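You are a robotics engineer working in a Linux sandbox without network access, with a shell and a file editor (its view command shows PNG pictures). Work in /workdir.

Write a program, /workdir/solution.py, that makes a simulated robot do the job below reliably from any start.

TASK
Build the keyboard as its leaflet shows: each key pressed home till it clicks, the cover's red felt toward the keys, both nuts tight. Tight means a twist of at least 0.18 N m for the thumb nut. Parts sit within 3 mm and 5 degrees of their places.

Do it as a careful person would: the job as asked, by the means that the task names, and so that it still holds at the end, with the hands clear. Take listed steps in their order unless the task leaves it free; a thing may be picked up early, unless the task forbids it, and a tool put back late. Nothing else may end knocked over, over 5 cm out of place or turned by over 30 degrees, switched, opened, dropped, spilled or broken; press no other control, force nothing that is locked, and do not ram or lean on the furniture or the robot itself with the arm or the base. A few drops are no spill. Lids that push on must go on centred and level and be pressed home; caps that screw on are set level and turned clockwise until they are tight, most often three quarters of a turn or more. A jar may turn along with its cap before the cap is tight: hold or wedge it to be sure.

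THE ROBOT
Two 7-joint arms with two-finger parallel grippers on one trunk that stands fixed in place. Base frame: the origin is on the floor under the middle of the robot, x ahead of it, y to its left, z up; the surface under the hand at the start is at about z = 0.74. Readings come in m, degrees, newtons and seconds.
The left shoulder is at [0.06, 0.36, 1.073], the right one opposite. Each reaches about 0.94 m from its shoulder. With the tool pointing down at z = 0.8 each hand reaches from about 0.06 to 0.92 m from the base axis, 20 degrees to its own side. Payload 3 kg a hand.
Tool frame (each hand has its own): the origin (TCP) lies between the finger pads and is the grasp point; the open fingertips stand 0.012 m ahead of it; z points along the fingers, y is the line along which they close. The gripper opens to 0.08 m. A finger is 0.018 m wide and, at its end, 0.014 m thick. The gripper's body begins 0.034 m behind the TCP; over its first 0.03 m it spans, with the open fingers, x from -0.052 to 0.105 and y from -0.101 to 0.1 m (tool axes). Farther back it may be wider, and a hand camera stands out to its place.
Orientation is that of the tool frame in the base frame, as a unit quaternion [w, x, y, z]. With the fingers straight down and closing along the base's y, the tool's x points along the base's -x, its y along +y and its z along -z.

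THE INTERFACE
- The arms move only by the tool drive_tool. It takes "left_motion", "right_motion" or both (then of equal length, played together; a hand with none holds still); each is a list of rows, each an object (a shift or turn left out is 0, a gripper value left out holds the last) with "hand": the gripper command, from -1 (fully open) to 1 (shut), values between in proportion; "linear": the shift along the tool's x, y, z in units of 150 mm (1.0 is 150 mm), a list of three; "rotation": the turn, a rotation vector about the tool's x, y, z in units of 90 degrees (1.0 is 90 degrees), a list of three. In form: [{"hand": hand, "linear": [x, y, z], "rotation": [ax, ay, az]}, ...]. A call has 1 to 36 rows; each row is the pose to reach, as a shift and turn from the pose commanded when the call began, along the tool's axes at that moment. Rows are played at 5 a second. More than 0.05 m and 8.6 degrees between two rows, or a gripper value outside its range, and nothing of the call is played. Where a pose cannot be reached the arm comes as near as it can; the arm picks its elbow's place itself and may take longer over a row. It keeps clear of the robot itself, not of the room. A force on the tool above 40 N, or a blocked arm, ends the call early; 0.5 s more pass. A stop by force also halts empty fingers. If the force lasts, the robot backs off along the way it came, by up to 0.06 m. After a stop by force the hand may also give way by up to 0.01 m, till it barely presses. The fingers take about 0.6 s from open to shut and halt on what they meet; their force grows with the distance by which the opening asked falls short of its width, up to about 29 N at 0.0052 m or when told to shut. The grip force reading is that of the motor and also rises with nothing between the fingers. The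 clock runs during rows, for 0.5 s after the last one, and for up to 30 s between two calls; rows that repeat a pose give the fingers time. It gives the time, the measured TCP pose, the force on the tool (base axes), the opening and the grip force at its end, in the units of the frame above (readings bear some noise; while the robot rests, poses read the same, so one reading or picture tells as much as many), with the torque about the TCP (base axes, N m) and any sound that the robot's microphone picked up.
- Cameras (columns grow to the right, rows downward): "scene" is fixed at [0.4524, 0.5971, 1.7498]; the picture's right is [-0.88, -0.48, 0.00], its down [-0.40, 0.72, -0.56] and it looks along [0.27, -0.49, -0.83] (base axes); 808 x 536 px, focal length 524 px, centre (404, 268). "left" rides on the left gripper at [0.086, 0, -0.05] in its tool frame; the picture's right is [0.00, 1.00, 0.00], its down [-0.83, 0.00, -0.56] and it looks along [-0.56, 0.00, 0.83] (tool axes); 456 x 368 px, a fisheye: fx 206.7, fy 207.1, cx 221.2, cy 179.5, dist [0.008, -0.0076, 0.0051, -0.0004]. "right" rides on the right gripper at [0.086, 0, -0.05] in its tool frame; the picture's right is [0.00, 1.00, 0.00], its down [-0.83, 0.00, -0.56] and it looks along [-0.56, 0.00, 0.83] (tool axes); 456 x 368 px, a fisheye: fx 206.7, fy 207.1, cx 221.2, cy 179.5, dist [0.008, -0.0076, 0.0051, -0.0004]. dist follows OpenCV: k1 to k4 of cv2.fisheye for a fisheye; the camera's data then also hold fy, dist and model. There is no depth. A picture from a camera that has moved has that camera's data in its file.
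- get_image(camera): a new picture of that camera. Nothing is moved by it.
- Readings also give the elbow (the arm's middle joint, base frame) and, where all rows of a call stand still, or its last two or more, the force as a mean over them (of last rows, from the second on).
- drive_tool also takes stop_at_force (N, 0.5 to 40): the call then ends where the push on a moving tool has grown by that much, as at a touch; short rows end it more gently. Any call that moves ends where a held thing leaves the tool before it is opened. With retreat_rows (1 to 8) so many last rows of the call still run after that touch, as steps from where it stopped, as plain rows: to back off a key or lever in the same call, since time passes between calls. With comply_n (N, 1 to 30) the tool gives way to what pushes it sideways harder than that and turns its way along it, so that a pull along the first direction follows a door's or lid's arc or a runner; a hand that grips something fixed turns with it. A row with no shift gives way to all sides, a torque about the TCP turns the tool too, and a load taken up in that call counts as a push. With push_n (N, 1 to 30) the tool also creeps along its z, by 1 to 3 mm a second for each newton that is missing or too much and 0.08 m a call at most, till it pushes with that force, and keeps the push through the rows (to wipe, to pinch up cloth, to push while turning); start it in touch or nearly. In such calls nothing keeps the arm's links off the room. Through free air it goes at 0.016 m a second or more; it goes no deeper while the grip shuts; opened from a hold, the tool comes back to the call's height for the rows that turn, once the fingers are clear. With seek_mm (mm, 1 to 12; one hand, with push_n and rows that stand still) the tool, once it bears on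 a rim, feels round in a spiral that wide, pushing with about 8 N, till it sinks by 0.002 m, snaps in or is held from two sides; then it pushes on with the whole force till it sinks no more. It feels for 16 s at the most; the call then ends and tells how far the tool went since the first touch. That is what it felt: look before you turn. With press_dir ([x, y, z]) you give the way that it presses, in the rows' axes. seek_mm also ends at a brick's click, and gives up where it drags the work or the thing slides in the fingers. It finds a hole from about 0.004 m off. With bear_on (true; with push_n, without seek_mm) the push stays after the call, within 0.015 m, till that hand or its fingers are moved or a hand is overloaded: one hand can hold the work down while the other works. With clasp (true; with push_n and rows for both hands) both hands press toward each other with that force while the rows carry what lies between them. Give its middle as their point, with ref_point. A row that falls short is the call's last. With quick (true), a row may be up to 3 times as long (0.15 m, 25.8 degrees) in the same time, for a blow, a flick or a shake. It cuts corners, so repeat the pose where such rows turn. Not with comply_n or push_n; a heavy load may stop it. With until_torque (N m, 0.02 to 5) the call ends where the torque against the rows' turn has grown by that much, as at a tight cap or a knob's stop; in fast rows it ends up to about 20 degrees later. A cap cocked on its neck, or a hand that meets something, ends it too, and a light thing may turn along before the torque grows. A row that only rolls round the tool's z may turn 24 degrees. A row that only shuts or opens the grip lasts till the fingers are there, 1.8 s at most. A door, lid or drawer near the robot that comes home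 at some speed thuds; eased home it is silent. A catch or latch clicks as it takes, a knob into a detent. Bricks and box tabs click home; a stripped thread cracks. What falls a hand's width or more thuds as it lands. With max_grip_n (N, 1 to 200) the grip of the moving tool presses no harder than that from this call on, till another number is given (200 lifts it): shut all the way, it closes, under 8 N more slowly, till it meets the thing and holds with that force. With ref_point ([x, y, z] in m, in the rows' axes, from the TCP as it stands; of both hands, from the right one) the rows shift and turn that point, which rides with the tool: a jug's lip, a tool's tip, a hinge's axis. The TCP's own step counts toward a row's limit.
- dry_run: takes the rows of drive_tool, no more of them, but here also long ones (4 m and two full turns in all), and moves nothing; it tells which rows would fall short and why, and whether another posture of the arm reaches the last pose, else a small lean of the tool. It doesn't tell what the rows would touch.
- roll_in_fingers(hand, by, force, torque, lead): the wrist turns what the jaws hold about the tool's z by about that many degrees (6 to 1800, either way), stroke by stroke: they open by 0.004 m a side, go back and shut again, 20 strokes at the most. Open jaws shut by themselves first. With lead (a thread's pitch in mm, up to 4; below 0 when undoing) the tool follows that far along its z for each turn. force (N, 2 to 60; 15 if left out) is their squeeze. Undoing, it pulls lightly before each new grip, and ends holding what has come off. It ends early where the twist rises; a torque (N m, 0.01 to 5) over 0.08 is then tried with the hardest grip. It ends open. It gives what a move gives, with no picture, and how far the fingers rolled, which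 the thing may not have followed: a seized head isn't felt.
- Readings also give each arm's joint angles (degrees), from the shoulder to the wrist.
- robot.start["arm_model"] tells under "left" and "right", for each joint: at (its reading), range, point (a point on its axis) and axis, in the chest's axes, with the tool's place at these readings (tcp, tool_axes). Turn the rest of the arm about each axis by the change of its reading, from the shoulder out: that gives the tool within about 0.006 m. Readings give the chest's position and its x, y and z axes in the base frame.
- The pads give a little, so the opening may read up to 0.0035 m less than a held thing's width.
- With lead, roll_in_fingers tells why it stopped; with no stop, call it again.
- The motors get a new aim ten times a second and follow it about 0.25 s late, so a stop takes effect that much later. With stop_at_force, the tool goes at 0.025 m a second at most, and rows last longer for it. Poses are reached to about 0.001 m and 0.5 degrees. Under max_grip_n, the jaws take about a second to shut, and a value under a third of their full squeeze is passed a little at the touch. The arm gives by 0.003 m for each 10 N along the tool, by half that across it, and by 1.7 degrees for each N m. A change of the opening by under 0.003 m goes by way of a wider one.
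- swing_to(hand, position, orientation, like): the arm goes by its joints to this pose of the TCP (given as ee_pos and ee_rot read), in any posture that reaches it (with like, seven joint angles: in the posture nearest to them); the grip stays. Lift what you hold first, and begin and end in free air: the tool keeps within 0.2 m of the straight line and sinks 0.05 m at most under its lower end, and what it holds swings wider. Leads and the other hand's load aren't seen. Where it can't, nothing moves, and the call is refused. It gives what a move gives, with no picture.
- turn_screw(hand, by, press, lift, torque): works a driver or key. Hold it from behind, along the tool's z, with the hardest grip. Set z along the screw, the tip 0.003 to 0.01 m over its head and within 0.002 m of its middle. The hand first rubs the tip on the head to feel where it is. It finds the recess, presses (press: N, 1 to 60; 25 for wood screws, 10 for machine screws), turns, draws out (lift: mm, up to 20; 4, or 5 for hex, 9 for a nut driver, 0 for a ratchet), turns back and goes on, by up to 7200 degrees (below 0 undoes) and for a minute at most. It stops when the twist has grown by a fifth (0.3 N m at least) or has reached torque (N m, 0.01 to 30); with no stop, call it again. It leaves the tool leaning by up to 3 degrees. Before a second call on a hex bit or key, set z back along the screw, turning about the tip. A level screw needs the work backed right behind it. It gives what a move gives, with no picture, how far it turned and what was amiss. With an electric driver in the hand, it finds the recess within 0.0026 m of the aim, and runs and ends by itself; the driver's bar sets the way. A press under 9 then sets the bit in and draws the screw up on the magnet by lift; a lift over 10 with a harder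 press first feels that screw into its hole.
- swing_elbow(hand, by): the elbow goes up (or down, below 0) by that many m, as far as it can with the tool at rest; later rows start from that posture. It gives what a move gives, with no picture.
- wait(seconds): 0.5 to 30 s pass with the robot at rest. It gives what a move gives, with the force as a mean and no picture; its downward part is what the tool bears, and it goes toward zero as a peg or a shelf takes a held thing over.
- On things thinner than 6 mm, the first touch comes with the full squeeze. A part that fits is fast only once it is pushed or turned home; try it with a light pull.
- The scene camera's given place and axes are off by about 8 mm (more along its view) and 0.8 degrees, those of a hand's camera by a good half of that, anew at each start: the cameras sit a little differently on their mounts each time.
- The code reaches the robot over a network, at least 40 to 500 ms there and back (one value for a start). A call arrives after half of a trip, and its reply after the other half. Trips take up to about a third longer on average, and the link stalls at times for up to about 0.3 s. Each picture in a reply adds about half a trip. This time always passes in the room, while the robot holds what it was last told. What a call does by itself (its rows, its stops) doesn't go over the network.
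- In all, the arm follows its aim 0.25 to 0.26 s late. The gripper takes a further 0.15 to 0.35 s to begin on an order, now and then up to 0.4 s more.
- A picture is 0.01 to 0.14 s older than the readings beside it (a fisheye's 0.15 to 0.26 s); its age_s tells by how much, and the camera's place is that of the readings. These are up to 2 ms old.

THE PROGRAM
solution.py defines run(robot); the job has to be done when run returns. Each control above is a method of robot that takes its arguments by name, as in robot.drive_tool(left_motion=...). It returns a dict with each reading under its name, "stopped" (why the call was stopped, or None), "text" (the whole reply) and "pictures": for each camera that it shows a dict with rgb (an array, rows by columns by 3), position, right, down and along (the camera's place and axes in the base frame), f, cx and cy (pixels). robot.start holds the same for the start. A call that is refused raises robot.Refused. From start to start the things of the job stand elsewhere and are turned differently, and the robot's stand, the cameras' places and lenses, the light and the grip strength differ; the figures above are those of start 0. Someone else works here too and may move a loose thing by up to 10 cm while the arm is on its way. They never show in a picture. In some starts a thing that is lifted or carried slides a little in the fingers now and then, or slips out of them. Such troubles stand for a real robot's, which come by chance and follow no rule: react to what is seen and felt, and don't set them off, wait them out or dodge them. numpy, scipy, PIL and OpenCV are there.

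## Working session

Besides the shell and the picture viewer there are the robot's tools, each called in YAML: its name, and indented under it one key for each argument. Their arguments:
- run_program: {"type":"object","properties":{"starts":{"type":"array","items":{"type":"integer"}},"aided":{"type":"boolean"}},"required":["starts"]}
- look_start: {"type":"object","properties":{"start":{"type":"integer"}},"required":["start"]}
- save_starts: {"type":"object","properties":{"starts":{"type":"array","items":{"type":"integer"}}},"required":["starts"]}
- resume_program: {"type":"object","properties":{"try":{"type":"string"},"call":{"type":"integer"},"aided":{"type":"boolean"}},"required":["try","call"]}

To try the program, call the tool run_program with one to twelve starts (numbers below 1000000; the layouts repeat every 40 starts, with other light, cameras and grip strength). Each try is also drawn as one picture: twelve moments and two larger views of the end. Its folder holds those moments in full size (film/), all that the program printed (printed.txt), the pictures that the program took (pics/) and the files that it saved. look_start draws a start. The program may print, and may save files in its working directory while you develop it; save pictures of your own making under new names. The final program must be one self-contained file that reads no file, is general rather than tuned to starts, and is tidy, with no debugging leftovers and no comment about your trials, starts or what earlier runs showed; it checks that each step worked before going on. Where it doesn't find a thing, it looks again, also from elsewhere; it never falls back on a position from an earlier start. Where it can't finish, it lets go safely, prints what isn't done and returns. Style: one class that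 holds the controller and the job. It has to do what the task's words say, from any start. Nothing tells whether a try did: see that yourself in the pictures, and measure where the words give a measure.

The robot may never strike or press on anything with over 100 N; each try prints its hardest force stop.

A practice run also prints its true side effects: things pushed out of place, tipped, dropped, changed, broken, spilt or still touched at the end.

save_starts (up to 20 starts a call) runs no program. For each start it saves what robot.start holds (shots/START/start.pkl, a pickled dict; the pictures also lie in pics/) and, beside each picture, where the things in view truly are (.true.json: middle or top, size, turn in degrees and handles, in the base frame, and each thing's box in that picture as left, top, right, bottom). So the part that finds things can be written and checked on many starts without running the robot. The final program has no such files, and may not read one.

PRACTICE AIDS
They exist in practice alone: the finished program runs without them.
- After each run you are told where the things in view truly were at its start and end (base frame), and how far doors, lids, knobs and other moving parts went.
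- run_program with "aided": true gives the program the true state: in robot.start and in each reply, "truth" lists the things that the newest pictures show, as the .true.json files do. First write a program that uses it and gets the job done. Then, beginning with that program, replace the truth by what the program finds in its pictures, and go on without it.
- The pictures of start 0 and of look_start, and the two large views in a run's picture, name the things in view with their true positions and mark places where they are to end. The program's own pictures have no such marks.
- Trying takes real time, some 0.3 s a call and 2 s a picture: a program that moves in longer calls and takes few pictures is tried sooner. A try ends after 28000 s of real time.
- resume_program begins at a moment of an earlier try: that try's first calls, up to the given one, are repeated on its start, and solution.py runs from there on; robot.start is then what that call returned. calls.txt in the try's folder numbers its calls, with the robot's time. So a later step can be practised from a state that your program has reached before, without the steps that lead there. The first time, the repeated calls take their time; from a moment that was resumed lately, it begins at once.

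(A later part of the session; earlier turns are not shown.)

```bash
cd /workdir; sed -n 470,650p src/i_job.py
```

```text
            self.let_go(RELEASE, part.pose, perched=True)
            self.glide(hand, clear)
            raise Setback(f"the {part.name} is stuck")
        self.glide(hand, clear)
        self.sight_load(just_taken=True)

    def let_go(self, spare, pose, perched=False):
        """Opens the fingers on the held part, which from then on counts as lying at a pose."""
        held, self.held = self.held, None
        part = Record(name=held.name, pose=pose, score=0.7, borne=0.7, inside=0.8, inspected=False, perched=perched, rivals={}, views=[])
        self.loose.append(part)
        if perched:
            self.dropped = held.name
        self.open_to(held.hand, held.width + spare)
        return part

    def set_down(self, goal, posed):
        """Lets the held part down till it stands as posed, from where it is to come to rest at goal."""
        held = self.held
        self.travel(held.hand, shift(30 * MM * Z) @ posed @ inverse(held.pose))
        self.sight_load()
        self.glide(held.hand, shift(12 * MM * Z) @ posed @ inverse(held.pose))
        self.feel(held.hand, -16 * MM * Z, 2, pace=1.2 * MM, slow_for=10 * MM)
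        part = self.let_go(10 * MM, goal)
        lift = way_out(self.chart(part), held.hand, self.tool(held.hand), self.width(held.hand), KINDS[part.name].shape, goal)
        self.rise(held.hand, 55 * MM * Z if lift is None else lift)

    def put_aside(self):
        """Sets the held part down on the nearest free spot, whichever way it can."""
        held, scene = self.held, Record(chart=self.chart())
        grip, near = inverse(held.pose), self.tool(held.hand)[:3, 3]
        as_held = spun(np.eye(4), self.tool(held.hand) @ held.pose)
        rests = RESTS[KINDS[held.name].family] + [(rest, 0) for rest in (turn(X, 90), turn(X, -90), turn(X, 180), as_held)]
        for rest, slack in rests:
            goals, tools, costs = set_down_options(scene, held.name, held.hand, rest, slack, [grip], held.width, near)
            if (rest @ grip)[2, 2] < -0.45 and costs.min(initial=np.inf) < np.inf:
                return self.set_down(goals[costs.argmin()], tools[costs.argmin(), 0] @ held.pose)
        raise Setback(f"no place to set the {held.name} down")

    def make_move(self, part, move):
        self.pick(part, move)
        if move.goal is not None:
            self.set_down(move.goal, move.release @ inverse(grips_of(part.name).pose[move.index]))

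    def clear_around(self, part):
        """Takes the nearest neighbour that can be gripped away from a part."""
        for other in self.neighbours(part, 0.09):
            self.inspect(other)
            move = self.choose_move(other, self.case @ STEPS[last_step(other.name)][1], direct=False)
            if move:
                return self.make_move(other, move)

    def nudge(self, part, seat, direct):
        """Pushes a part a little way toward where it can be gripped; not back to where it was, nor as was of no use."""
        futile = [push.tool for push in self.pushes if np.less(gap(push.start, part.pose), (6 * MM, 5)).all()]
        scene = Record(chart=self.chart(part), thorough=False, misses=self.misses[-4:] + futile,
                       pushed_from=[push.start for push in self.pushes[-6:]])
        push = best_push(scene, part.name, part.pose, seat, direct)
        if push is None:
            self.stuck.append(part.pose)
            self.pushes, part.inspected = [], False
            if unsure(part) or part.perched:
                self.lose(part)
            elif self.times_stuck(part) > 1:
                self.clear_around(part)
            raise Surprise(f"no way to get at the {part.name}")
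        hand = push.hand
        self.travel(hand, shift(push.lift) @ push.tool)
        tool = self.confirm(hand, part) @ push.tool
        self.open_to(hand, push.opening)
        self.align(hand, shift(push.lift) @ tool, 1.2 * MM)
        part.inspected = False
        if self.feel(hand, -push.lift, 4) and gap(self.tool(hand), tool)[0] > 3 * MM:
            self.shy_away(hand, tool, push.lift, part)
        if push.manner != "drag":
            self.align(hand, tool, 0.8 * MM)
            self.feel(hand, push.stroke, 6, pace=4 * MM)
            self.feel(hand, -3 * MM * push.way, 6)
        elif self.feel(hand, -5 * MM * Z, 3, pace=MM):
            poses = [shift(share * push.stroke) @ self.tool(hand) for share in np.linspace(-0.1, 1, 23).clip(0)]
            self.drive(hand, self.rows(hand, poses), push_n=4, press_dir=(-self.tool(hand)[2, :3]).tolist())
        part.pose = push.outcome if push.length <= LONGEST_PUSH else shift(LONGEST_PUSH * push.way) @ part.pose
        self.pushes.append(push)
        self.rise(hand, push.lift)

    def carry_on(self, part, seat, direct=True):
        """Makes one move with a part; says whether it is now held ready for its seat."""
        move = self.choose_move(part, seat, direct)
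        if move is None:
            self.nudge(part, seat, direct)
        else:
            self.make_move(part, move)
        return self.held is not None

    # ------------------------------------------------------------ putting a part in its place

    def seat_pose(self, seat):
        """The tool's pose with the held part in its seat."""
        held, grip = self.held, inverse(self.held.pose)
        if held.name == "nut":
            spin = seat_options(Record(chart=self.chart()), "nut", self.case @ seat, grip[None], np.array([held.width]))[held.hand][1][0]
            seat = seat @ turn(Z, spin)
        return self.case @ seat @ grip

    def sink(self, hand, target):
        """Lets the tool down gently to a pose, yielding to what guides it; says whether it got there."""
        for _ in range(5):
            before = self.tool(hand)[:3, 3]
            stopped, way = self.ease(hand, target, 0.7 * MM), target[:3, 3] - before
            done = self.tool(hand)[:3, 3] - before
            if not stopped or done[2] - way[2] < 0.5 * MM:
                return True
            if done[2] > -0.4 * MM:
                break
            force = np.array(self.state[f"{hand}_wrist_force"]) * [1, 1, 0]
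            aside = 0.7 * MM * unit(force) * (np.linalg.norm(force) > 1.5)
            target = shift(done - way * done[2] / way[2] + aside) @ target
            if aside.any():
                self.drive(hand, self.rows(hand, [shift(aside) @ self.tool(hand)]))
        return False

    def drop_in(self, hand, target, lift):
        """Lets the held part straight down over its pins or studs."""
        over = shift((ENTRY[KINDS[self.held.name].family][0] + 3 * MM) * Z) @ target
        if not self.feel(hand, over[:3, 3] - self.tool(hand)[:3, 3], 3, pace=1.5 * MM, slow_for=8 * MM):
            self.align(hand, over, 0.7 * MM)
            self.sink(hand, shift(lift * Z) @ target)

    def slot_in(self, hand, target, lift):
        """Dips a black key's nose into its slot, feels for the slot's front end, and lets the tail down from there."""
        rearward, nose = self.case[:3, 0], carry(target @ self.held.pose, BLACK_NOSE)
        tipped = shift(nose) @ turn(self.case[:3, 1], -7) @ shift(-nose) @ target
        over = shift(3 * MM * rearward + 21 * MM * Z) @ tipped
        if self.ease(hand, over, 1.5 * MM):
            return
        for aside in np.outer((0, -0.8, 0.8), MM * self.case[:3, 1]):
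            self.align(hand, shift(aside) @ over, 0.6 * MM)
            self.ease(hand, shift(aside - 7 * MM * Z) @ over, 0.55 * MM, force=2)
            if over[2, 3] - self.tool(hand)[2, 3] > 5.3 * MM:
                break
        else:
            return
        if self.ease(hand, shift(aside - 7 * MM * Z - 10 * MM * rearward) @ over, 0.4 * MM):
            target = shift(aside + ((self.tool(hand) - tipped)[:3, 3] @ rearward + 1.5 * MM) * rearward) @ target
            if self.sink(hand, shift(max(lift, 14 * MM) * Z) @ target) and lift < 13 * MM:
                self.sink(hand, shift(lift * Z) @ target)

    def aim(self, seat, hover):
        """Looks at the held part over its seat; gives the tool's pose that would put it there."""
        held, hand = self.held, self.held.hand
        for _ in range(2):
            self.sight_seat(self.sight_load())
            part = inverse(self.case) @ self.tool(hand) @ held.pose
            target = self.case @ seat @ turn(Z, heading(part[:3, 0]) if held.name == "nut" else 0) @ inverse(held.pose)
            if np.less(gap(self.tool(hand), hover @ target), (5 * MM, 3)).all():
                break
            self.glide(hand, hover @ target)
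        return target

    def lower_in(self, seat):
        """Lowers the held part into its place as far as the fingers can go; gives how far above its seat it then is."""
        held, hand, black = self.held, self.held.hand, self.held.name == "black key"
        entry, caught = ENTRY[KINDS[held.name].family]
        hover = shift(max(entry + 9 * MM, 24 * MM) * Z)
        self.travel(hand, hover @ self.seat_pose(seat))
        for step in SLOT_STEPS if black else SEARCH_STEPS:
            target = self.aim(shift(step) @ seat, hover)
            lift = release_height(self.chart(), target[None], held.width)[0]
            if lift > caught + 0.4 * MM:
                raise Setback(f"the {held.name} sits too deep in the fingers")
            if black:
                self.slot_in(hand, target, lift)
            else:
                self.align(hand, hover @ target, 1.5 * MM)
                self.drop_in(hand, target, lift)
            if step.any() and held.name in ("nut", "cover") and self.tool(hand)[2, 3] - target[2, 3] > caught:
                self.drive(hand, [{}] * 2, push_n=6, seek_mm=3, press_dir=(-self.tool(hand)[2, :3]).tolist())
            height = self.tool(hand)[2, 3] - target[2, 3]
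            if height < max(lift + 0.4 * MM, caught) and gap(self.tool(hand), target)[1] < 2.5:
                return height
            if not black and 0.8 * MM < height - entry < 4 * MM:
```

```bash
cd /workdir; cat src/e_case.py src/h_plan.py; cat ed.py
```

```text
# ---------------------------------------------------------------- the case and the cameras' mounts

def plan_grid(middle, half_x, half_y, cell):
    """Points (rows along x, columns along y) on a level rectangle."""
    xs, ys = (np.arange(-round(h / cell), round(h / cell) + 1) * cell for h in (half_x, half_y))
    return np.dstack([*np.meshgrid(xs, ys, indexing="ij"), np.zeros((len(xs), len(ys)))]) + middle


def spot_case(view, middle, half_x, half_y):
    """Where the case's brass pins and red rim fit a picture best, and how well (up to 1)."""
    red, green, blue = np.log(view.rgb + 8).transpose(2, 0, 1)
    free = cv2.resize(view.free, red.shape[::-1])
    brass = cv2.morphologyEx(np.minimum(red, green + 0.15) - blue, cv2.MORPH_TOPHAT, np.ones((13, 13)))
    cues = np.dstack([np.clip(brass / 0.3 - 0.3, 0, 1),
                      np.clip((red - green - 0.15) / 0.15, 0, 1) * (green < blue + 0.2)]) * free[..., None]
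    cell = 2 * MM
    grid = plan_grid(middle + 4 * MM * Z, half_x + 0.17, half_y + 0.17, cell)
    seen = cv2.GaussianBlur(sample(cues.astype(np.float32), project(view, grid)), (0, 0), 1)
    best = Record(score=-1)
    for yaw in range(-26, 27, 2):
        x, y, _ = (plan_grid(np.zeros(3), 0.17, 0.17, cell) @ turn(Z, yaw)[:3, :3] / MM).transpose(2, 0, 1)
        bed = (abs(x) < 60) & (abs(y) < 95)
        panel = (abs(x - 15) < 75) & (abs(y - 123) < 24)
        rim = (x > -68) & (x < 94) & (y > -108) & (y < 151) & ~bed & ~panel & ((x < 0) | (abs(y) > 95))
        pins = np.any([np.hypot(x - a, y - b) < 3 for a, b in PIN_PLACES], axis=0)
        score = sum(cv2.matchTemplate(seen[..., i].copy(), (mark / mark.sum() - bed / bed.sum()).astype(np.float32),
                                      cv2.TM_CCORR) * weight for i, mark, weight in ((0, pins, 1.0), (1, rim, 0.4)))
        row, column = np.unravel_index(score.argmax(), score.shape)
        if score.max() > best.score:
            place = grid[row + len(x) // 2, column + len(x) // 2] - 4 * MM * Z
            best = Record(score=score.max(), pose=shift(place) @ turn(Z, yaw))
    return best


def sight_case(view, guess):
    """The case's pose in a picture from a camera that may sit well off its given place."""
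    start = spot_case(view, guess[:3, 3], 0.03, 0.03).pose
    toward = unit(view.pose[:3, 3] - start[:3, 3]) * MM
    poses = [fit([view], CASE, shift(toward * d) @ start, (15, 15, 15, 2, 2, 2), (6, 5, 4, 3, 3, 2, 1.5))
             for d in (-10, 0, 10)]
    return max(((support([view], CASE, pose)[0], pose) for pose in poses), key=lambda found: found[0])


def resight_case(views, shape, guess):
    """The pose of the case, with what is in it, that may have been pushed from guess; and how well it is borne out."""
    starts = [guess] + [spot_case(view, guess[:3, 3], 0.11, 0.11).pose for view in views]
    nudges = [shift(MM * np.array([x, y, 0])) @ turn(Z, yaw) for x, y, yaw in itertools.product((0, 6, -6), (0, 12, -12), (0, 3, -3))]
    found = []
    for nudge, start in itertools.product(nudges, starts):
        pose = fit(views, shape, start @ nudge, (8, 8, 0.25, 0.2, 0.2, 3), (8, 6, 4, 3, 2, 1.5))
        found.append((support(views, shape, pose)[0], pose))
        if found[-1][0] > 0.5:
            break
    return max(found, key=lambda each: each[0])


def solve_mounts(sightings, case):
    """The case's pose and each camera's offset from its given pose.

    A sighting holds a hand, its camera's given pose, and the case's pose as that camera saw it.
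    """
    def small(values):
        return shift(values[:3] * MM) @ turn(values[3:])

    def unpack(values):
        return case @ small(values[:6]), {"left": small(values[6:12]), "right": small(values[12:])}

    def misses(values):
        pose, mounts = unpack(values)
        rows = [[(pose[2, 3] - CASE_Z) / (0.7 * MM)], pose[:2, 2] / 0.001,
                values[6:] / np.tile([5, 5, 8, 0.5, 0.5, 0.5], 2)]
        for hand, given, seen in sightings:
            error = inverse(pose) @ given @ mounts[hand] @ seen
            rows += [error[:3, 3] / (0.7 * MM), turn_of(error) / 0.3]
        return np.concatenate(rows)

    return unpack(least_squares(misses, np.zeros(18), loss="soft_l1", f_scale=2).x)


# ---------------------------------------------------------------- grips and what to do with them

PITCHES = [0] + [sign * pitch for pitch in (8, 16, 24, 31, 38, 43, 48, 58) for sign in (1, -1)]
DEPTHS = {"white": (4.2, 5.5, 10, 14), "black": (5, 10, 14.5, 16.5, 28), "cover": (8,), "nut": (6.5, 9.5)}
LEAST_ROOM, RELEASE, HOME = 1.2 * MM, 7 * MM, 1.4 * MM
LONGEST_PUSH, PUSH_GAP = 55 * MM, 4 * MM
MANNERS = {"push": 1, "tip": 2, "drag": 3.5}    # the ways to move a part without gripping it, and their costs
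BRINK = 165 * MM    # behind this line a part is in danger of falling between the board and the leaflets' stand
TWISTS = (25, -25, 45, -45, 60, -60)

FACES = [np.eye(4), turn(X, 90), turn(X, -90), turn(X, 180), turn(Y, 90), turn(Y, -90)]
# How a part may be set down on its way, and how far from that it may lean and still fall into it.
RESTS = {"white": [(np.eye(4), 0), (turn(Y, -90), 0)],
         "black": [(np.eye(4), 0), (np.eye(4), 14), (turn(X, 90), 0)],
         "cover": [(np.eye(4), 0)],
         "nut": [(np.eye(4), 0), (np.eye(4), 16), (turn(Y, 90), 0), (turn(Y, 90), 8)]}


@functools.cache
def grips_of(name):
    """All grips of a kind of part: the tool's pose in the part's axes, and how good each is."""
    kind, found = KINDS[name], []
    pad = box(np.linspace(-9, 9, 13), [0], np.linspace(-7, 12.4, 14))
    for axis, sides, place, size in kind.holds:
        width = size @ axis
        for side, flip, pitch, depth in itertools.product(sides, (1, -1), PITCHES, DEPTHS[kind.family]):
            pose = np.eye(4)
            pose[:3, :3] = np.array([np.cross(flip * axis, -side), flip * axis, -side]).T
            pose = pose @ turn(Y, pitch)
            offsets = carry(pose, pad)
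            level = offsets @ side - (offsets @ side).min()
            touching = level <= depth * MM
            pose[:3, 3] = (place - offsets[touching].mean(axis=0)
                           + side * (abs(size @ side) / 2 - depth * MM + level[touching].mean()))
            lever = np.linalg.norm((place - kind.middle) * (1 - axis) * (1 - abs(side)))
            cost = (lever / (0.2 * kind.size.max()) + abs(pitch) / 40 + 12 / touching.sum() + (depth < 5)
                    + 2 * (width > 0.07))
            # A black key lies square in the fingers only where they reach below its tapered top.
            shallow = depth - 18 * abs(np.sin(np.radians(pitch)))
            square = {"white": lever < 26 * MM, "black": depth + shallow > 25.5}.get(kind.family, True)
            final = square and side[2] > 0.9 and abs(pitch) < 35 and width < 0.07
            # To turn a part, both edges of a finger must meet it, and so low that it does not topple.
            deep = shallow > max(1.5, (abs(size @ side) - 0.8 * kind.size @ axis) / MM)
            found.append((pose, width, cost, place, final, deep))
    pose, width, cost, place, final, deep = map(np.array, zip(*found))
    keep = np.concatenate([room_from(kind.shape, np.eye(4), pose[i:i + 100], width[i:i + 100] + 2 * MM) > 0
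                           for i in range(0, len(pose), 100)])
    return Record(pose=pose[keep], width=width[keep], cost=cost[keep], place=place[keep], final=final[keep],
                  deep=deep[keep])


def alike_poses(name, pose):
    """The poses in which a part would look and fit the same."""
    if name == "nut":
        level = pose @ turn(Z, heading(pose[2, :2]))
        return [level @ turn(Z, spin) for spin in range(0, 180, 15)]
    return [pose]


def way_out(chart, hand, tool, opening, shape, pose, load=None):
    """The shift that takes the hand well clear of a part and of all else, also with a load; or None."""
    shares = np.array([0.05, 0.1, 0.2, 0.35, 0.5, 0.75, 1])
    for length, wanted, slant in itertools.product((55 * MM, 44 * MM), (14 * MM, 5 * MM), (0, 0.2, 0.45, 0.8)):
        offset = unit(Z - slant * chart.case[:3, 0]) * length
        tools = np.array([shift(offset * share) @ tool for share in shares])
        if ((room(chart, tools, opening) > np.maximum(LEAST_ROOM, wanted * shares ** 2)).all()
                and arm_strain(hand, tools).max() < np.inf and room_from(shape, pose, tools, opening).min() > 0
                and (load is None or lifts_freely(chart, place_points(np.array([tool, *tools]), load)))):
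            return offset
    return None


def lifts_freely(chart, points):
    """Whether a load's points, place by place on their way up, run into nothing."""
    above = (points[..., 2] - height_at(chart.heights, points)).min(axis=1)
    return above.min() > min(above[0], 0) - 3 * MM and stand_distance(chart.case, points[1:]).min() > 2 * MM


def pick_options(scene, name, pose, twists=(0,)):
    """The ways to grip a part where it lies, cheapest first.

    With a twist, the fingers come down askew and turn the part into line as they shut.
    """
    kind, grips, options = KINDS[name], grips_of(name), []
    for alike, twist in itertools.product(alike_poses(name, pose), twists):
        tools = alike @ grips.pose
        steep = tools[:, 2, 2] < (-0.95 if abs(twist) > 50 else -0.45)
        index = np.flatnonzero((abs(tools[:, 2, 1]) < 0.62) & steep & (grips.deep | (not twist)))
        tools, pivots = tools[index], carry(alike, grips.place[index])
        slope = np.arcsin(tools[:, 2, 1])
        excess = np.clip(slope, -0.17, 0.17) - slope
        change = np.tile(np.eye(4), (len(index), 1, 1))
        change[:, :3, :3] = turn(Z, twist)[:3, :3] @ Rotation.from_rotvec(
            unit(np.cross(tools[:, :3, 1], Z)) * excess[:, None]).as_matrix()
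        change[:, :3, 3] = pivots - np.einsum("nij,nj->ni", change[:, :3, :3], pivots)
        tools = change @ tools
        strains = {hand: arm_strain(hand, tools) for hand in SIDE}
        waiting = np.minimum(*strains.values()) < np.inf
        for spare, penalty in ((80 * MM, 3),) if twist else ((16 * MM, 0), (10 * MM, 0.3), (5.5 * MM, 1)):
            chosen = np.flatnonzero(waiting)
            openings = np.minimum(grips.width[index[chosen]] + spare, OPEN)
            free = room(scene.chart, tools[chosen], openings) > LEAST_ROOM
            if twist:
                free[free] = room_from(kind.shape, alike, tools[chosen[free]], OPEN) > 2 * MM
            waiting[chosen[free]] = False
            for i, opening in zip(chosen[free], openings[free]):
                if twist and not sweeps_freely(scene.chart, kind, alike, pivots[i], twist):
                    continue
                cost = grips.cost[index[i]] + penalty + abs(twist) / 30 + 4 * abs(excess[i]) + 1 + tools[i, 2, 2]
                options += [Record(hand=hand, index=index[i], tool=tools[i], opening=opening, part=alike,
                                   twist=twist, square=not twist and abs(excess[i]) < 0.04, cost=cost + strain[i])
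                            for hand, strain in strains.items()
                            if strain[i] < np.inf]
    return sorted(options, key=lambda option: option.cost)


def sweeps_freely(chart, kind, pose, pivot, twist):
    swings = np.array([shift(pivot) @ turn(Z, twist * share) @ shift(-pivot) @ pose for share in (0.25, 0.5, 0.75, 1)])
    points = place_points(swings, kind.shape.points)
    return (points[..., 2] - height_at(chart.heights, points)).min() > -4 * MM


def release_height(chart, tools, widths):
    """How far above its seat a part must be let go for the fingers to stay off its neighbours."""
    return np.maximum(0.6 * MM - np.minimum(*(room(chart, tools, widths + s) for s in (0, RELEASE + MM))), 0)


def seat_options(scene, name, seat, grips, widths):
    """For each hand, the cost of seating a part with each grip, and the turn of a round part."""
    spins = range(0, 360, 15) if name == "nut" else [0]
    highest = {"nut": 0, "cover": 12, "black key": 15}.get(name, 6.5) * MM
    costs = {hand: [] for hand in SIDE}
    for spin in spins:
        tools = seat @ turn(Z, spin) @ grips
        lift = release_height(scene.chart, tools, widths)
        for hand in SIDE:
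            strain = np.maximum(arm_strain(hand, tools), arm_strain(hand, shift(35 * MM * Z) @ tools))
            if name == "nut":
                strain = strain + np.minimum(sum(arm_strain(hand, seat @ turn(Z, spin + s) @ grips) for s in (30, -30)), 5)
            costs[hand].append(np.where(lift <= highest, strain + lift / (8 * MM), np.inf))
    return {hand: (np.min(cost, axis=0), np.array(spins)[np.argmin(cost, axis=0)]) for hand, cost in costs.items()}


def free_spots(scene, near, radius):
    """Level, empty places to set a part down, the handiest first."""
    chart = scene.chart
    spots = carry(chart.case, plan_grid(np.array([-0.14, 0.02, 0]), 0.18, 0.45, 20 * MM).reshape(-1, 3))
    around = np.vstack([drum(0, 0, radius / MM * share, [0], sides=40) for share in np.linspace(0.1, 1, 8)])
    heights = height_at(chart.wide, spots[:, None] + around)
    spots[:, 2] = height_at(chart.heights, spots)
    level = (heights.max(axis=1) < spots[:, 2] + MM) & (heights.min(axis=1) > spots[:, 2] - MM) & (spots[:, 2] < BOARD_Z + MM)
    spots = spots[level]
    costs = (np.linalg.norm(spots - near, axis=1) / 0.3
             + np.min([abs(np.linalg.norm((spots - s)[:, :2], axis=1) - 0.57) for s in SHOULDERS.values()], axis=0) / 0.08)
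    for place in chart.shunned:
        costs += 3 * (np.linalg.norm(spots - place, axis=1) < radius + 0.06)
    chosen = []
    for spot in spots[np.argsort(costs)]:
        if len(chosen) < 6 and all(np.linalg.norm(spot - other) > 0.08 for other in chosen):
            chosen.append(spot)
    return chosen


def set_down_options(scene, name, hand, rest, slack, grips, widths, near):
    """Poses in which a part can come to rest on a face, and for each grip the tool's pose and cost."""
    kind = KINDS[name]
    corners = carry(rest, kind.shape.corners)
    lying, radius = shift(-corners[:, 2].min() * Z) @ rest, np.linalg.norm(corners[:, :2], axis=1).max()
    holds = []
    for grip in grips:
        tool = rest @ grip
        eased = turn(tool[:3, 1], -slack * np.sign(tool[2, 0])) @ rest
        holds.append(shift(-carry(eased, kind.shape.corners)[:, 2].min() * Z) @ eased @ grip)
    places = np.array([shift(spot) @ turn(Z, yaw) for spot in free_spots(scene, near, max(radius + 6 * MM, 0.04))
                       for yaw in range(0, 360, 30)]).reshape(-1, 4, 4)
    tools = (places[:, None] @ np.array(holds)).reshape(-1, 4, 4)
    costs = arm_strain(hand, tools) + 1 + tools[:, 2, 2] + np.linalg.norm(tools[:, :3, 3] - near, axis=1) / 0.3
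    chosen = np.flatnonzero(costs < np.inf)
    openings = np.minimum(np.tile(widths, len(places))[chosen] + 10 * MM, OPEN)
    costs[chosen[room(scene.chart, tools[chosen], openings) < LEAST_ROOM]] = np.inf
    return places @ lying, tools.reshape(-1, len(grips), 4, 4), costs.reshape(-1, len(grips))


def moves_toward(scene, name, pose, seat, rests, twists=(0,), direct=True):
    """Yields moves that bring a part nearer to its seat, the best first.

    A move is a pick with a goal: the seat itself, or a place from where the part can go on,
    resting in one of the ways that come earlier in rests.
    """
    grips, options = grips_of(name), pick_options(scene, name, pose, twists)
    final = [option for option in options if direct and option.square and grips.final[option.index]]
    if final:
        index = sorted({option.index for option in final})
        seating = seat_options(scene, name, seat, grips.pose[index], grips.width[index])
        costs = [option.cost + seating[option.hand][0][index.index(option.index)] for option in final]
        for i in np.argsort(costs)[:8]:
            if costs[i] < np.inf:
                option = final[i]
                spin = seating[option.hand][1][index.index(option.index)]
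                yield Record(**{**vars(option), "cost": costs[i]}, goal=None, carries=1,
                             release=seat @ turn(Z, spin) @ grips.pose[option.index])
    for count, (rest, slack) in enumerate(rests):
        held, candidates, found = rest @ grips.pose, [], []
        fitting = (held[:, 2, 2] < -0.45) & (abs(held[:, 2, 1]) < 0.2) & (abs(held[:, 2, 0]) * 45 >= slack)
        for hand in SIDE:
            usable = {option.index: option for option in options[::-1] if option.hand == hand and fitting[option.index]}
            usable = sorted(usable.values(), key=lambda option: option.cost + 2 * held[option.index, 2, 2])[:30]
            if usable:
                index = [option.index for option in usable]
                goals, tools, costs = set_down_options(scene, name, hand, rest, slack, grips.pose[index],
                                                       grips.width[index], pose[:3, 3])
                costs = costs + [option.cost for option in usable]
                candidates += [Record(**{**vars(usable[row.argmin()]), "cost": row.min()}, goal=goal, release=tool[row.argmin()])
                               for goal, tool, row in zip(goals, tools, costs) if row.min() < np.inf]
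        earlier = [other for other in rests[:count] if not np.allclose(other[0], rest)]
        for move in sorted(candidates, key=lambda candidate: candidate.cost)[:12]:
            onward = next(moves_toward(scene, name, move.goal, seat, earlier), None)
            if onward:
                move.cost, move.carries = move.cost + onward.cost, onward.carries + 1
                found.append(move)
            if len(found) == (3 if scene.thorough else 1):
                break
        yield from sorted(found, key=lambda move: move.cost)


def good_moves(scene, name, pose, seat, direct=True):
    """Yields the moves that the hand can also get to and away from, the best first."""
    rests, as_it_lies = RESTS[KINDS[name].family], max(FACES, key=lambda face: face[2, :3] @ pose[2, :3])
    if not any(np.allclose(rest, as_it_lies) for rest, _ in rests):
        rests = rests + [(as_it_lies, 0)]
    for twists in ((0,), TWISTS):
        for move in moves_toward(scene, name, pose, seat, rests, twists, direct):
            load = carry(inverse(grips_of(name).pose[move.index]), KINDS[name].shape.points)
            move.lift = way_out(scene.chart, move.hand, move.tool, move.opening, KINDS[name].shape, move.part, load)
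            if move.lift is not None:
                yield move


# ---------------------------------------------------------------- pushing a part to where it can be gripped

def pushes_of(chart, kind, pose):
    """Yields pushes against a part's ends and sides, and drags on its top, each with the pose that should come of it."""
    points, middle, rearward = carry(pose, kind.shape.points), carry(pose, kind.middle), chart.case[:3, 0]
    long = unit(pose[:3, 0] * [1, 1, 0]) if kind.family != "nut" else rearward
    half, foot = np.ptp(points @ long) / 2, points[:, 2].min()
    across, ends = np.cross(Z, long), (0,) if kind.family == "nut" else (0, half - 12 * MM, 12 * MM - half)
    choices = [(manner, sign * long, steer, 0, (30, 55, 90, 140, 200))
               for manner, steer in (("push", 0), ("push", 0.14), ("drag", 0)) for sign in (1, -1)]
    choices += [("push", sign * across, 0, end, (18, 30, 45)) for sign in (1, -1) for end in ends]
    tall = np.ptp(points[:, 2]) > 1.6 * np.ptp(points @ across)
    choices += [("tip" if tall else "drag", sign * across, 0, 0, (25, 45)) for sign in (1, -1)]
    # What lies partly on the board rides up over its edge; what lies wholly on it hardly follows a drag.
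    over_board = height_at(chart.heights, points) > BOARD_Z - MM
    floor, brink = BOARD_Z * (over_board.mean() > 0.15), max(chart.case[:3, 3] @ rearward + BRINK, middle @ rearward + 2 * MM)
    for manner, facing, steer, end, lengths in choices:
        aside, way = np.cross(Z, facing), unit(facing - steer * rearward)
        faces = points[abs((points - middle - end * long) @ aside) < 14 * MM]
        faces = faces[faces @ facing < (faces @ facing).min() + 2 * MM]
        contact, start = (faces.min(axis=0) + faces.max(axis=0)) / 2 * [1, 1, 0] + faces[:, 2].max() * Z, pose
        if manner == "drag":
            contact = middle * [1, 1, 0] + top_of(assembled([(kind.shape, pose)]), middle[None])[0] * Z
        elif manner == "tip":
            edge = (middle + way * np.ptp(points @ way) / 2) * [1, 1, 0] + foot * Z
            start = shift(edge - 25 * MM * way) @ turn(aside, 90) @ shift(-edge) @ pose
        elif tall and abs(way @ long) < 0.5:
            contact[2] = foot + 11.5 * MM
        for length in np.array(lengths) * MM:
            if end:
                pivot = middle - 0.42 * half ** 2 / end * long
                degrees = np.degrees(np.arctan(length / ((pivot - contact) @ aside)))
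                steps = [shift(pivot) @ turn(Z, degrees * s) @ shift(-pivot) @ pose for s in np.linspace(0, 1, 8)]
            else:
                steps = [shift(way * length * s) @ (start if length * s > 24 * MM else pose) for s in np.linspace(0, 1, 8)]
            swept = place_points(np.array(steps), kind.shape.points)
            clearance = (np.maximum(swept[..., 2], floor) - height_at(chart.heights, swept)).min(axis=1)
            if clearance.min() < min(clearance[0], 0) - 3 * MM or carry(steps[-1], kind.middle) @ rearward > brink:
                break
            cost = MANNERS[manner] + 5.5 * (manner == "drag") * over_board.mean() + length / 0.12 + 3 * steer
            yield Record(manner=manner, facing=facing, way=way, contact=contact, length=length, outcome=steps[-1], cost=cost)


@functools.cache
def pusher_poses(on_top):
    """Tool poses and openings that put a fingertip before a top edge at the origin, to push along x; or on it."""
    found = []
    for yaw, skew, pitch, side in itertools.product(range(0, 360, 90), (0, 13, -13), PITCHES[:-2], (0, 1, -1)):
        tool, opening = turn(Z, yaw + skew) @ POINTING_DOWN @ turn(Y, pitch), abs(side) * OPEN
        tips = carry(tool, np.vstack([(FINGER_POINTS + opening / 2 * Y) * [1, s, 1] for s in (1, -1) if s * side >= 0]))
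        cost = abs(pitch) / 40 + abs(skew) / 10 + abs(side)
        if on_top:
            found.append((shift(2 * MM * Z - tips[tips[:, 2] < tips[:, 2].min() + 0.1 * MM].mean(axis=0)) @ tool, opening, cost))
        for dip, offset in () if on_top else itertools.product((9, 5), (0, 6, -6)):
            low = tips[tips[:, 2] < tips[:, 2].min() + (dip + 1) * MM]
            tip = [low[:, 0].max(), low[low[:, 0] > low[:, 0].max() - 4 * MM, 1].mean(), low[:, 2].min()]
            found.append((shift(np.array([-PUSH_GAP / MM, offset, -dip]) * MM - tip) @ tool, opening,
                          cost + (dip < 6) + abs(offset) / 8))
    return [np.array(column) for column in zip(*found)]


def place_pusher(scene, kind, pose, push):
    """Gives a push the best hand, opening and starting pose; says whether there is any."""
    chart, (tools, openings, costs) = scene.chart, pusher_poses(push.manner == "drag")
    tools = shift(push.contact) @ turn(Z, heading(push.facing)) @ tools
    push.stroke = push.way * (min(push.length, LONGEST_PUSH) + PUSH_GAP)
    strains = {hand: np.maximum(arm_strain(hand, tools), arm_strain(hand, shift(push.stroke) @ tools)) for hand in SIDE}
    costs = costs + np.minimum(*strains.values())
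    for miss in scene.misses:
        costs[np.linalg.norm(tools[:, :3, 3] - miss[:3, 3], axis=1) < 8 * MM] = np.inf
    palm_free = stand_distance(chart.case, place_points(tools, np.vstack(HAND_BODY))).min(axis=1) > 0
    for order in np.array_split(np.argsort(np.where(palm_free, costs, np.inf))[:np.sum(palm_free & (costs < np.inf))], 8):
        for share in (0, 1, 0.75, 0.5, 0.25):
            order = order[room(chart, shift(push.stroke * share) @ tools[order], openings[order]) > LEAST_ROOM]
        order = order[room_from(kind.shape, pose, shift(PUSH_GAP * push.way) @ tools[order], openings[order]) > -2 * MM]
        for i in order[:12]:
            push.hand, push.tool, push.opening = min(SIDE, key=lambda hand: strains[hand][i]), tools[i], openings[i]
            push.lift = way_out(chart, push.hand, push.tool, push.opening, kind.shape, pose)
            if push.lift is not None:
                return True
    return False


def best_push(scene, name, pose, seat, direct=True):
    """The first of a few short pushes after which a part should be free to grip, or None."""
    kind, chart, waiting, tried = KINDS[name], scene.chart, [], list(scene.pushed_from)

    def offer(start, earlier):
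        for push in pushes_of(chart, kind, start):
            depth, aside, _ = carry(inverse(chart.case), push.outcome[:3, 3])
            push.start, push.series = start, earlier + [push]
            push.rank = (sum(each.cost for each in push.series) + max(depth - 0.05, 0) / 0.023
                         + 1.5 * (depth > 0.09 and abs(aside - 0.02) < 0.15))
            waiting.append(push)
        waiting.sort(key=lambda push: -push.rank)

    offer(pose, [])
    while waiting and len(tried) < 150:
        push = waiting.pop()
        known = any(np.less(gap(push.outcome, other), (10 * MM, 6)).all() for other in tried)
        if not known and place_pusher(scene, kind, push.start, push):
            tried.append(push.outcome)
            outcome = settle(kind, push.outcome, chart.heights)
            if len(pick_options(scene, name, outcome, (0, 45, -45))) >= 4 and any(good_moves(scene, name, outcome, seat, direct)):
                return push.series[0]
            if len(push.series) < 4:
                offer(outcome, push.series)
    return None
import glob,sys
def rep(a,b,n=1):
    hits=[p for p in glob.glob('/workdir/src/*.py') if a in open(p).read()]
    tot=sum(open(p).read().count(a) for p in hits)
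    assert tot==n,(tot,a[:80])
    for p in hits: s=open(p).read().replace(a,b); open(p,'w').write(s)
def func(name,text):
    """replace a whole function/method by name"""
    import re
    for p in glob.glob('/workdir/src/*.py'):
        L=open(p).read().split('\n')
        for i,l in enumerate(L):
            m=re.match(r'( *)def '+name+r'\(',l)
            if m and len(m[1]) in (0,4):
                j=i+1
                while j<len(L) and (not L[j].strip() or L[j].startswith(m[1]+' ')): j+=1
                while not L[j-1].strip(): j-=1
                if not text.strip():
                    while j<len(L) and not L[j].strip(): j+=1
                L[i:j]=text.strip('\n').split('\n') if text.strip() else []; open(p,'w').write('\n'.join(L)); return
    raise KeyError(name)
```

```bash
cd /workdir; cat src/f_find.py | sed -n 195,402p; cat t24.py; cat ih.py
```

```text
    for view, field in zip(views, fields):
        edges = visible_edges(view, kind.shape, pose)
        if len(edges.points) > 3:
            across = np.diff(lines_across(view, edges, np.arange(2)), axis=1)[::2, 0] @ [1, 1j]
            pixels = project(view, edges.points[::2] + offsets)
            seen = (sample(field, pixels) @ [1, 1j] * (abs(across) / across) ** 2).real
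            filled = sample_half(view.evidence[kind.shade], 0.75 * pixels + 0.25 * pixels.mean(axis=1, keepdims=True))
            likeness = likeness + np.average(seen + 0.2 * filled, axis=1, weights=edges.weight[::2] + 1e-6)
    best = np.argmax(likeness - 9 * sunk)
    return (likeness - 9 * sunk)[best], shift(offsets[best, 0]) @ pose


def unrest(kind, pose, heights):
    """How unlikely it is that a part rests in a pose: it would sink in, drop or tip."""
    distance, degrees = gap(settle(kind, pose, heights, (0.12, 0.03)), pose)
    return 0.05 * ramp(degrees, 3, 8) + 0.2 * ramp(distance, 2 * MM, 12 * MM)


def keys_nearby(views, guess, heights, blockers):
    """Guesses from trying a key every way round, and all over the place where the views bear it out only in part."""
    kind, fields = KINDS[guess.name], [edge_field(view) for view in views]
    upward = max(np.vstack([guess.pose[:3, :3].T, -guess.pose[:3, :3].T]), key=lambda axis: axis[2])
    under = height_at(heights, plan_grid(guess.pose[:3, 3], 30 * MM, 30 * MM, 10 * MM))
    stances = [(spun(guess.pose, turn_onto(upward, Z)), z) for z in (TABLE_Z, BOARD_Z) if (abs(under - z) < MM).any()]
    if angle(upward, Z) > 3:
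        stances.append((guess.pose, carry(guess.pose, kind.shape.corners)[:, 2].min()))
    rolls, yaws = ((0, 90, 180, 270), (0,)) if kind.family == "white" else ((0, 30, 60, 90, 180, 270, 300, 330), (0, 5, -5))
    starts, guesses, lenient = [], [], cv2.erode(heights, np.ones((9, 9)))
    for name, (stance, floor), flip, roll, yaw in itertools.product(NAMES[kind.family], stances, (0, 180), rolls, yaws):
        pose = spun(stance, turn(Z, yaw)) @ turn(Z, flip) @ turn(X, roll)
        pose[2, 3] += floor - carry(pose, KINDS[name].shape.corners)[:, 2].min()
        starts.append((*best_shift(views, fields, KINDS[name], pose, lenient), name))
    for _, pose, name in sorted(starts, key=lambda start: -start[0])[:12]:
        guesses.append(judged(views, name, fit_resting(views, name, pose, heights, blockers), blockers))
        guesses[-1].score -= min(unrest(KINDS[name], guesses[-1].pose, ground) for ground in (heights, lenient))
    return guesses


def identify(views, family, place, yaw, heights, blockers, expected=None):
    """The part of a family that best explains what the views show at a place, with its rivals by name."""
    guesses, name = [], NAMES[family][1 % len(NAMES[family])]
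    if expected:
        guesses.append(judged(views, expected.name, fit_resting(views, expected.name, expected.pose, heights, blockers), blockers))
    for rest, flip in itertools.product(LYING[family], (0, 90, 180, 270) if family == "nut" else (0, 180)):
        if not flip or family in ("white", "black") or abs(rest[2, 2]) < 0.5:
            for pose in resting_poses(KINDS[name], shift(place) @ turn(Z, yaw + flip) @ rest, heights):
                guesses.append(judged(views, name, fit_resting(views, name, pose, heights, blockers, rough=True), blockers))
    if family == "nut" and expected:
        guesses += leaning_nuts(views, place, heights, blockers)
    leaders = []
    for guess in sorted(guesses, key=lambda guess: -guess.score):
        if len(leaders) < 3 and all(gap(guess.pose, other.pose)[1] > 4 for other in leaders):
            leaders.append(guess)
    for leader in leaders:
        for name, pose in variants(leader.name, leader.pose):
            if leader.score > leaders[0].score - 0.25 and family != "nut":
                pose = settle(KINDS[name], pose, heights, (0.03, 0.006))
                guesses.append(judged(views, name, fit_resting(views, name, pose, heights, blockers), blockers))
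    best = max(guesses, key=lambda guess: guess.score)
    if best.borne < 1.22 * SURE[family] and best.inside > 0.4 and family in ("white", "black"):
        guesses += keys_nearby(views, best, heights, blockers)
    guesses.sort(key=lambda guess: guess.score)
    best = guesses[-1]
    lead = best.score - max([guess.score for guess in guesses if unlike(guess, best)], default=0)
    return Record(**vars(best), lead=lead, rivals={guess.name: guess for guess in guesses}, inspected=False, perched=False)


def viewing_sides(kind, pose):
    """Three pairs of sides from which to look at a part that lies in about a pose; the last may be empty."""
    if kind.family == "nut":
        return (1.1 * Y - 0.6 * X, -1.1 * Y - 0.6 * X), (-2 * X, X), ()
    long = long_axis(kind, pose)
    holes_aside = kind.family == "white" and abs(pose[2, 2]) < 0.5
    return np.outer((1, -1), np.cross(long, Z)), (long, -long), np.outer((2.2, -2.2), pose[:3, 2]) if holes_aside else ()


def apart(shape, pose, part):
    """Roughly how far a part is from a solid."""
    return distance_to(shape, carry(inverse(pose) @ part.pose, KINDS[part.name].shape.points)).min()


def credible(part):
    standing_out = part.inside - part.around
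    filled = part.inside > 0.45 if part.name == "black key" else part.inside > 0.4 or part.borne > 0.55
    return filled and standing_out > 0.15 and part.borne + 0.15 * standing_out > 0.36 and part.length > 60


def unsure(part):
    return part.borne < 0.8 * SURE[KINDS[part.name].family]


def merit(part):
    """Which of two finds to believe."""
    return part.score + 0.5 * part.inside


def clash(part, other):
    """Whether two finds cannot both be true, as one would lie inside the other."""
    def share_inside(a, b):
        core = 0.7 * KINDS[a.name].shape.points + 0.3 * KINDS[a.name].middle
        return contains(KINDS[b.name].shape, carry(inverse(b.pose) @ a.pose, core)).mean()
    return (part is not other and gap(part.pose, other.pose)[0] < 0.15
            and max(share_inside(part, other), share_inside(other, part)) > 0.1)


def has_gone(views, part):
    """Whether the views plainly show that a part is not where it was."""
    kind = KINDS[part.name]
    plain = [view for view in views if np.linalg.norm(view.pose[:3, 3] - part.pose[:3, 3]) < 0.28
             and sample_half(view.known, project(view, carry(part.pose, kind.shape.points))).mean() > 0.6]
    return (bool(plain) and filling(plain, kind, part.pose)[0] < 0.5 * part.inside
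            and support(plain, kind.shape, part.pose)[0] < 0.25)


def fit_held(view, name, held, just_taken, firmness):
    """Where a gripped part sits in the tool frame, and whether it slid or swung between the pads.

    A key that was just taken may be off in any direction, most of all along its length; else a part can only
    have sunk. firmness is how much better the picture must bear out a new pose than the old one.
    """
    shape, axes, before = KINDS[name].shape, view.tool[:3, :3], view.tool @ held
    full_length, found = support([view], shape, before)[1], []

    def fitted(change, slack):
        pose = fit([view], shape, view.tool @ change @ held, slack, (5, 4, 3, 2, 1.5), axes=axes)
        borne, length = support([view], shape, pose)
        return borne * min(length / full_length, 1.3) ** 0.5, pose

    for aside in (0, 1, -1):
        worth, pose = fitted(shift(aside * MM * Y), (1.5, 0.5, 0.4, 0.5, 0.6, 0.3))
        found.append((worth + firmness - 0.02 * abs(aside), pose))
    down, along = unit(-axes[2] * [1, 0, 1]), held[:3, 0] * [1, 0, 1] if abs(held[1, 0]) < 0.5 else X
    slides, anywhere = [distance * down for distance in (0, 4, 8, 12)], just_taken and name.endswith("key")
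    if anywhere:
        slides += [-distance * down for distance in (4, 8, 12)]
        slides += [way * distance * along for distance in (3, 7, 12, 17) for way in (1, -1)]
    for slide, swing in itertools.product(slides, (0, 6, -6)):
        worth, pose = fitted(shift(slide * MM) @ turn(Y, swing), (3, 0.5, 2, 0.5, 3, 0.4))
        x, y, z = (pose - before)[:3, 3] / MM
        found.append((worth - np.hypot(x, y) / (400 if anywhere else 50) - abs(z) / 100 - gap(pose, before)[1] / 250, pose))
    pose = max(found, key=lambda each: each[0])[1]
    return inverse(view.tool) @ pose, bool(np.greater(gap(pose, before), (2 * MM, 2)).any())


def evidence_from_above(views, shade, points):
    """What the views together say about points just over the ground; near views count most."""
    total, weights = 0, 1
    for view in views:
        pixels = project(view, points) / 2
        offsets = view.pose[:3, 3] - points
        weight = (offsets[..., 2] / np.sum(offsets ** 2, axis=-1)) ** 4
        weights = weights + weight * sample(view.known, pixels)
        total = total + weight * sample(view.unexplained[shade], pixels)
    return (total / weights).astype(np.float32)


def likely_places(seen, family):
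    """Yields the cells (2 mm) of a plan that look like a part's middle, with its heading and likeness."""
    length, inner, outer = FOOTPRINTS[family]
    x, y, _ = (plan_grid(np.zeros(3), *[(length / 2 + 16) * MM] * 2, 2 * MM) / MM).transpose(2, 0, 1)
    yaws, scores = np.arange(0, 180, 180 if family == "nut" else 6), []
    for yaw in np.radians(yaws):
        along, across = abs(x * np.cos(yaw) + y * np.sin(yaw)), abs(y * np.cos(yaw) - x * np.sin(yaw))
        inside = (along < length / 2) & (across < inner / 2)
        around = (along < length / 2 + 14) & (across < outer / 2 + 8) & ((along > length / 2 + 6) | (across > outer / 2))
        scores.append(cv2.filter2D(seen, -1, (inside / inside.sum() - 0.7 * around / around.sum()).astype(np.float32)))
    best = np.max(scores, axis=0)
    rows, columns = np.nonzero((best == ndimage.maximum_filter(best, 9)) & (best > 0.18))
    for row, column in sorted(zip(rows, columns), key=lambda cell: -best[cell]):
        yield row, column, yaws[np.argmax([score[row, column] for score in scores])], best[row, column]


def explain(views, part):
    """Takes a known part out of what the views leave unexplained."""
    for view in views:
        covered = silhouette(view, KINDS[part.name].shape, part.pose, 4 * MM)
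        for evidence in view.unexplained.values():
            evidence[covered] = 0


def search(views, grid, heights, built, known, wanted):
    """Looks over a plan grid for parts besides the known ones; wanted gives how many of each family."""
    found = []
    grid[..., 2] = height_at(heights, grid) + 8 * MM
    for view in views:
        view.unexplained = {shade: evidence.copy() for shade, evidence in view.evidence.items()}
    for part in known:
        explain(views, part)
    for family, count in wanted.items():
        shade, (length, width, _), tries = KINDS[NAMES[family][0]].shade, FOOTPRINTS[family], count + 5
        band = box(np.linspace(-0.45, 0.45, 15) * length, (-width / 3, 0, width / 3), [0])
        for row, column, yaw, likeness in likely_places(evidence_from_above(views, shade, grid), family) if count > 0 else ():
            place = grid[row, column]
            near = nearest_views(views, place)
            if not count or not tries or evidence_from_above(near, shade, place + carry(turn(Z, yaw), band)[None]).mean() < 0.7 * likeness:
                continue
            blockers = built + [(KINDS[part.name].shape, part.pose) for part in known + found
                                if gap(part.pose, shift(place))[0] < 0.15 and not unsure(part)]
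            part, tries = identify(near, family, place, yaw, heights, blockers), tries - 1
            rivals = [other for other in known + found if clash(part, other)]
            if credible(part) and all(merit(part) > merit(other) for other in rivals):
                found = [other for other in found if not clash(part, other)] + [part]
                count -= part.borne > 0.5 and all(other.name not in NAMES[family] for other in rivals)
                if not unsure(part):
                    explain(views, part)
    return found


from t23 import *
def study(n):
    C,parts=truth_parts(n); out=[]
    for p in parts:
        fam=KINDS[p.name].family; si={'white':2,'black':11,'cover':13,'nut':14}[fam]; t=time.time()
        sc=scene_for(n,p,parts,C,si); m=next(good_moves(sc,p.name,p.pose,C@STEPS[si][1]),None); tag=''
        loc=inverse(C)@p.pose; desc=f'{fam} xy {np.round(loc[:2,3]*1000)} yaw {heading(loc[:3,0]):.0f} tilt {p.t["tilt"]}'
        if m is None:
            sc=scene_for(n,p,parts,C,0); tag='E'; pose=p.pose
            for k in range(9):
                m=next(good_moves(sc,p.name,pose,C@STEPS[si][1]),None)
                if m: break
                q=best_push(sc,p.name,pose,C@STEPS[si][1]); sc.pushed_from.append(pose)
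                if q is None: break
                tag+=f' {q.manner}({heading(q.way):.0f},{q.length*1000:.0f})'
                pose=q.outcome if q.length<=LONGEST_PUSH+1e-6 else shift(q.way*LONGEST_PUSH)@pose
                pose=settle(KINDS[p.name],pose,sc.chart.heights)
        if m is None: out.append(f'NONE {desc} {tag} {time.time()-t:.0f}s |')
        elif len(tag)>1: out.append(f'[{desc} {tag} {m.carries} tw {m.twist} {time.time()-t:.0f}s]')
        elif m.carries>1 or tag or m.twist: out.append(f'{fam[0]}{m.carries}{tag}{"t" if m.twist else ""}')
    print(n,' '.join(out),flush=True)
for n in map(int,sys.argv[1:]): study(n)
"""replay of inspect calls"""
from sh import *
import re
def cases(r):
    S=shots(r); L=open(f'runs/{r}/log.txt').read().split('\n'); out=[]
    for i,l in enumerate(L):
        m=re.search(r'#(\d+) +inspect <(.*?) \[(.*?)\]',l)
        if not m: continue
        n0=int(m[1]); j=i+1
        while j<len(L) and not re.search(r'inspect = |SETBACK in inspect|CRASH',L[j]): j+=1
        if j==len(L): continue
        n1=int(re.search(r'#(\d+)',L[j])[1]); V=[s for s in S if n0<s['n']<=n1]
        if V: out.append(dict(r=r,n=n0,name=m[2],pos=np.array(m[3].split(),float),V=V,res=L[j]))
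    return out
def builder(s):
    b=Builder(Record(start={},Refused=Exception)); b.case=b.anchor=s['case']; b.bench=s['bench']; b.ground=draw_heights([(BOARD,b.bench)])
    b.seated=list(STEPS[:s['seated']]); b.loose=[Record(**vars(q),rivals={},views=[]) for q in s['loose']]; b.dropped=s['dropped']; return b
def truth_err(name,pose,T):
    c=[t for t in T if t['name']==FAM[KINDS[name].family]]
    if not c: return 99,99,99
    t=min(c,key=lambda t:np.linalg.norm(t['centre']-pose[:3,3])); tl=angle(pose[:3,2],Z)
    return np.linalg.norm(t['centre']-pose[:3,3])*1000,abs(tl-t['tilt']),t
def replay(c):
    b=builder(c['V'][0]); part=min(b.loose,key=lambda q:np.linalg.norm(q.pose[:3,3]*1000-c['pos'][:3])); V=[view_of(s) for s in c['V']]; it=iter(V)
    b.look=lambda *a,**k:next(it,None); b.check_neighbours=lambda *a:None; T=sum([s['truth'] or [] for s in c['V']],[]); prior=part.pose
    t0=time.process_time()
    try: b.inspect(part); e=truth_err(part.name,part.pose,T); return dict(r=c['r'],n=c['n'],name=part.name,pose=part.pose,e=e[0],dt=e[1],b=part.borne,sc=part.score,ld=getattr(part,'lead',0),ins=part.inside,ar=part.around,per=part.perched,cpu=time.process_time()-t0,nv=len(V))
    except Setback: return dict(r=c['r'],n=c['n'],name=part.name,pose=None,e=truth_err(part.name,prior,T)[0],cpu=time.process_time()-t0,nv=len(V))
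def show(x): return f"{x['r'][1:3]}_{x['r'][9:]}#{x['n']} {x['name'][:5]} v{x['nv']} "+(f"LOST near {x['e']:.0f}" if x['pose'] is None else f"e {x['e']:.1f}/{x['dt']:.0f} b {x['b']:.2f} in {x['ins']:.2f}/{x['ar']:.2f} ld {x['ld']:.2f} {'P' if x['per'] else ''}")
if __name__=='__main__':
    tag,k=sys.argv[1],int(sys.argv[2]); fams=sys.argv[3].split(','); out=[]
    for run in sorted(glob.glob('runs/01[79]_*')+glob.glob('runs/02*'))[k::2]:
        for c in cases(run[5:]):
            if KINDS[c['name']].family in fams: out.append(replay(c))
        pickle.dump(out,open(f'ih_{tag}_{k}.pkl','wb'))
```

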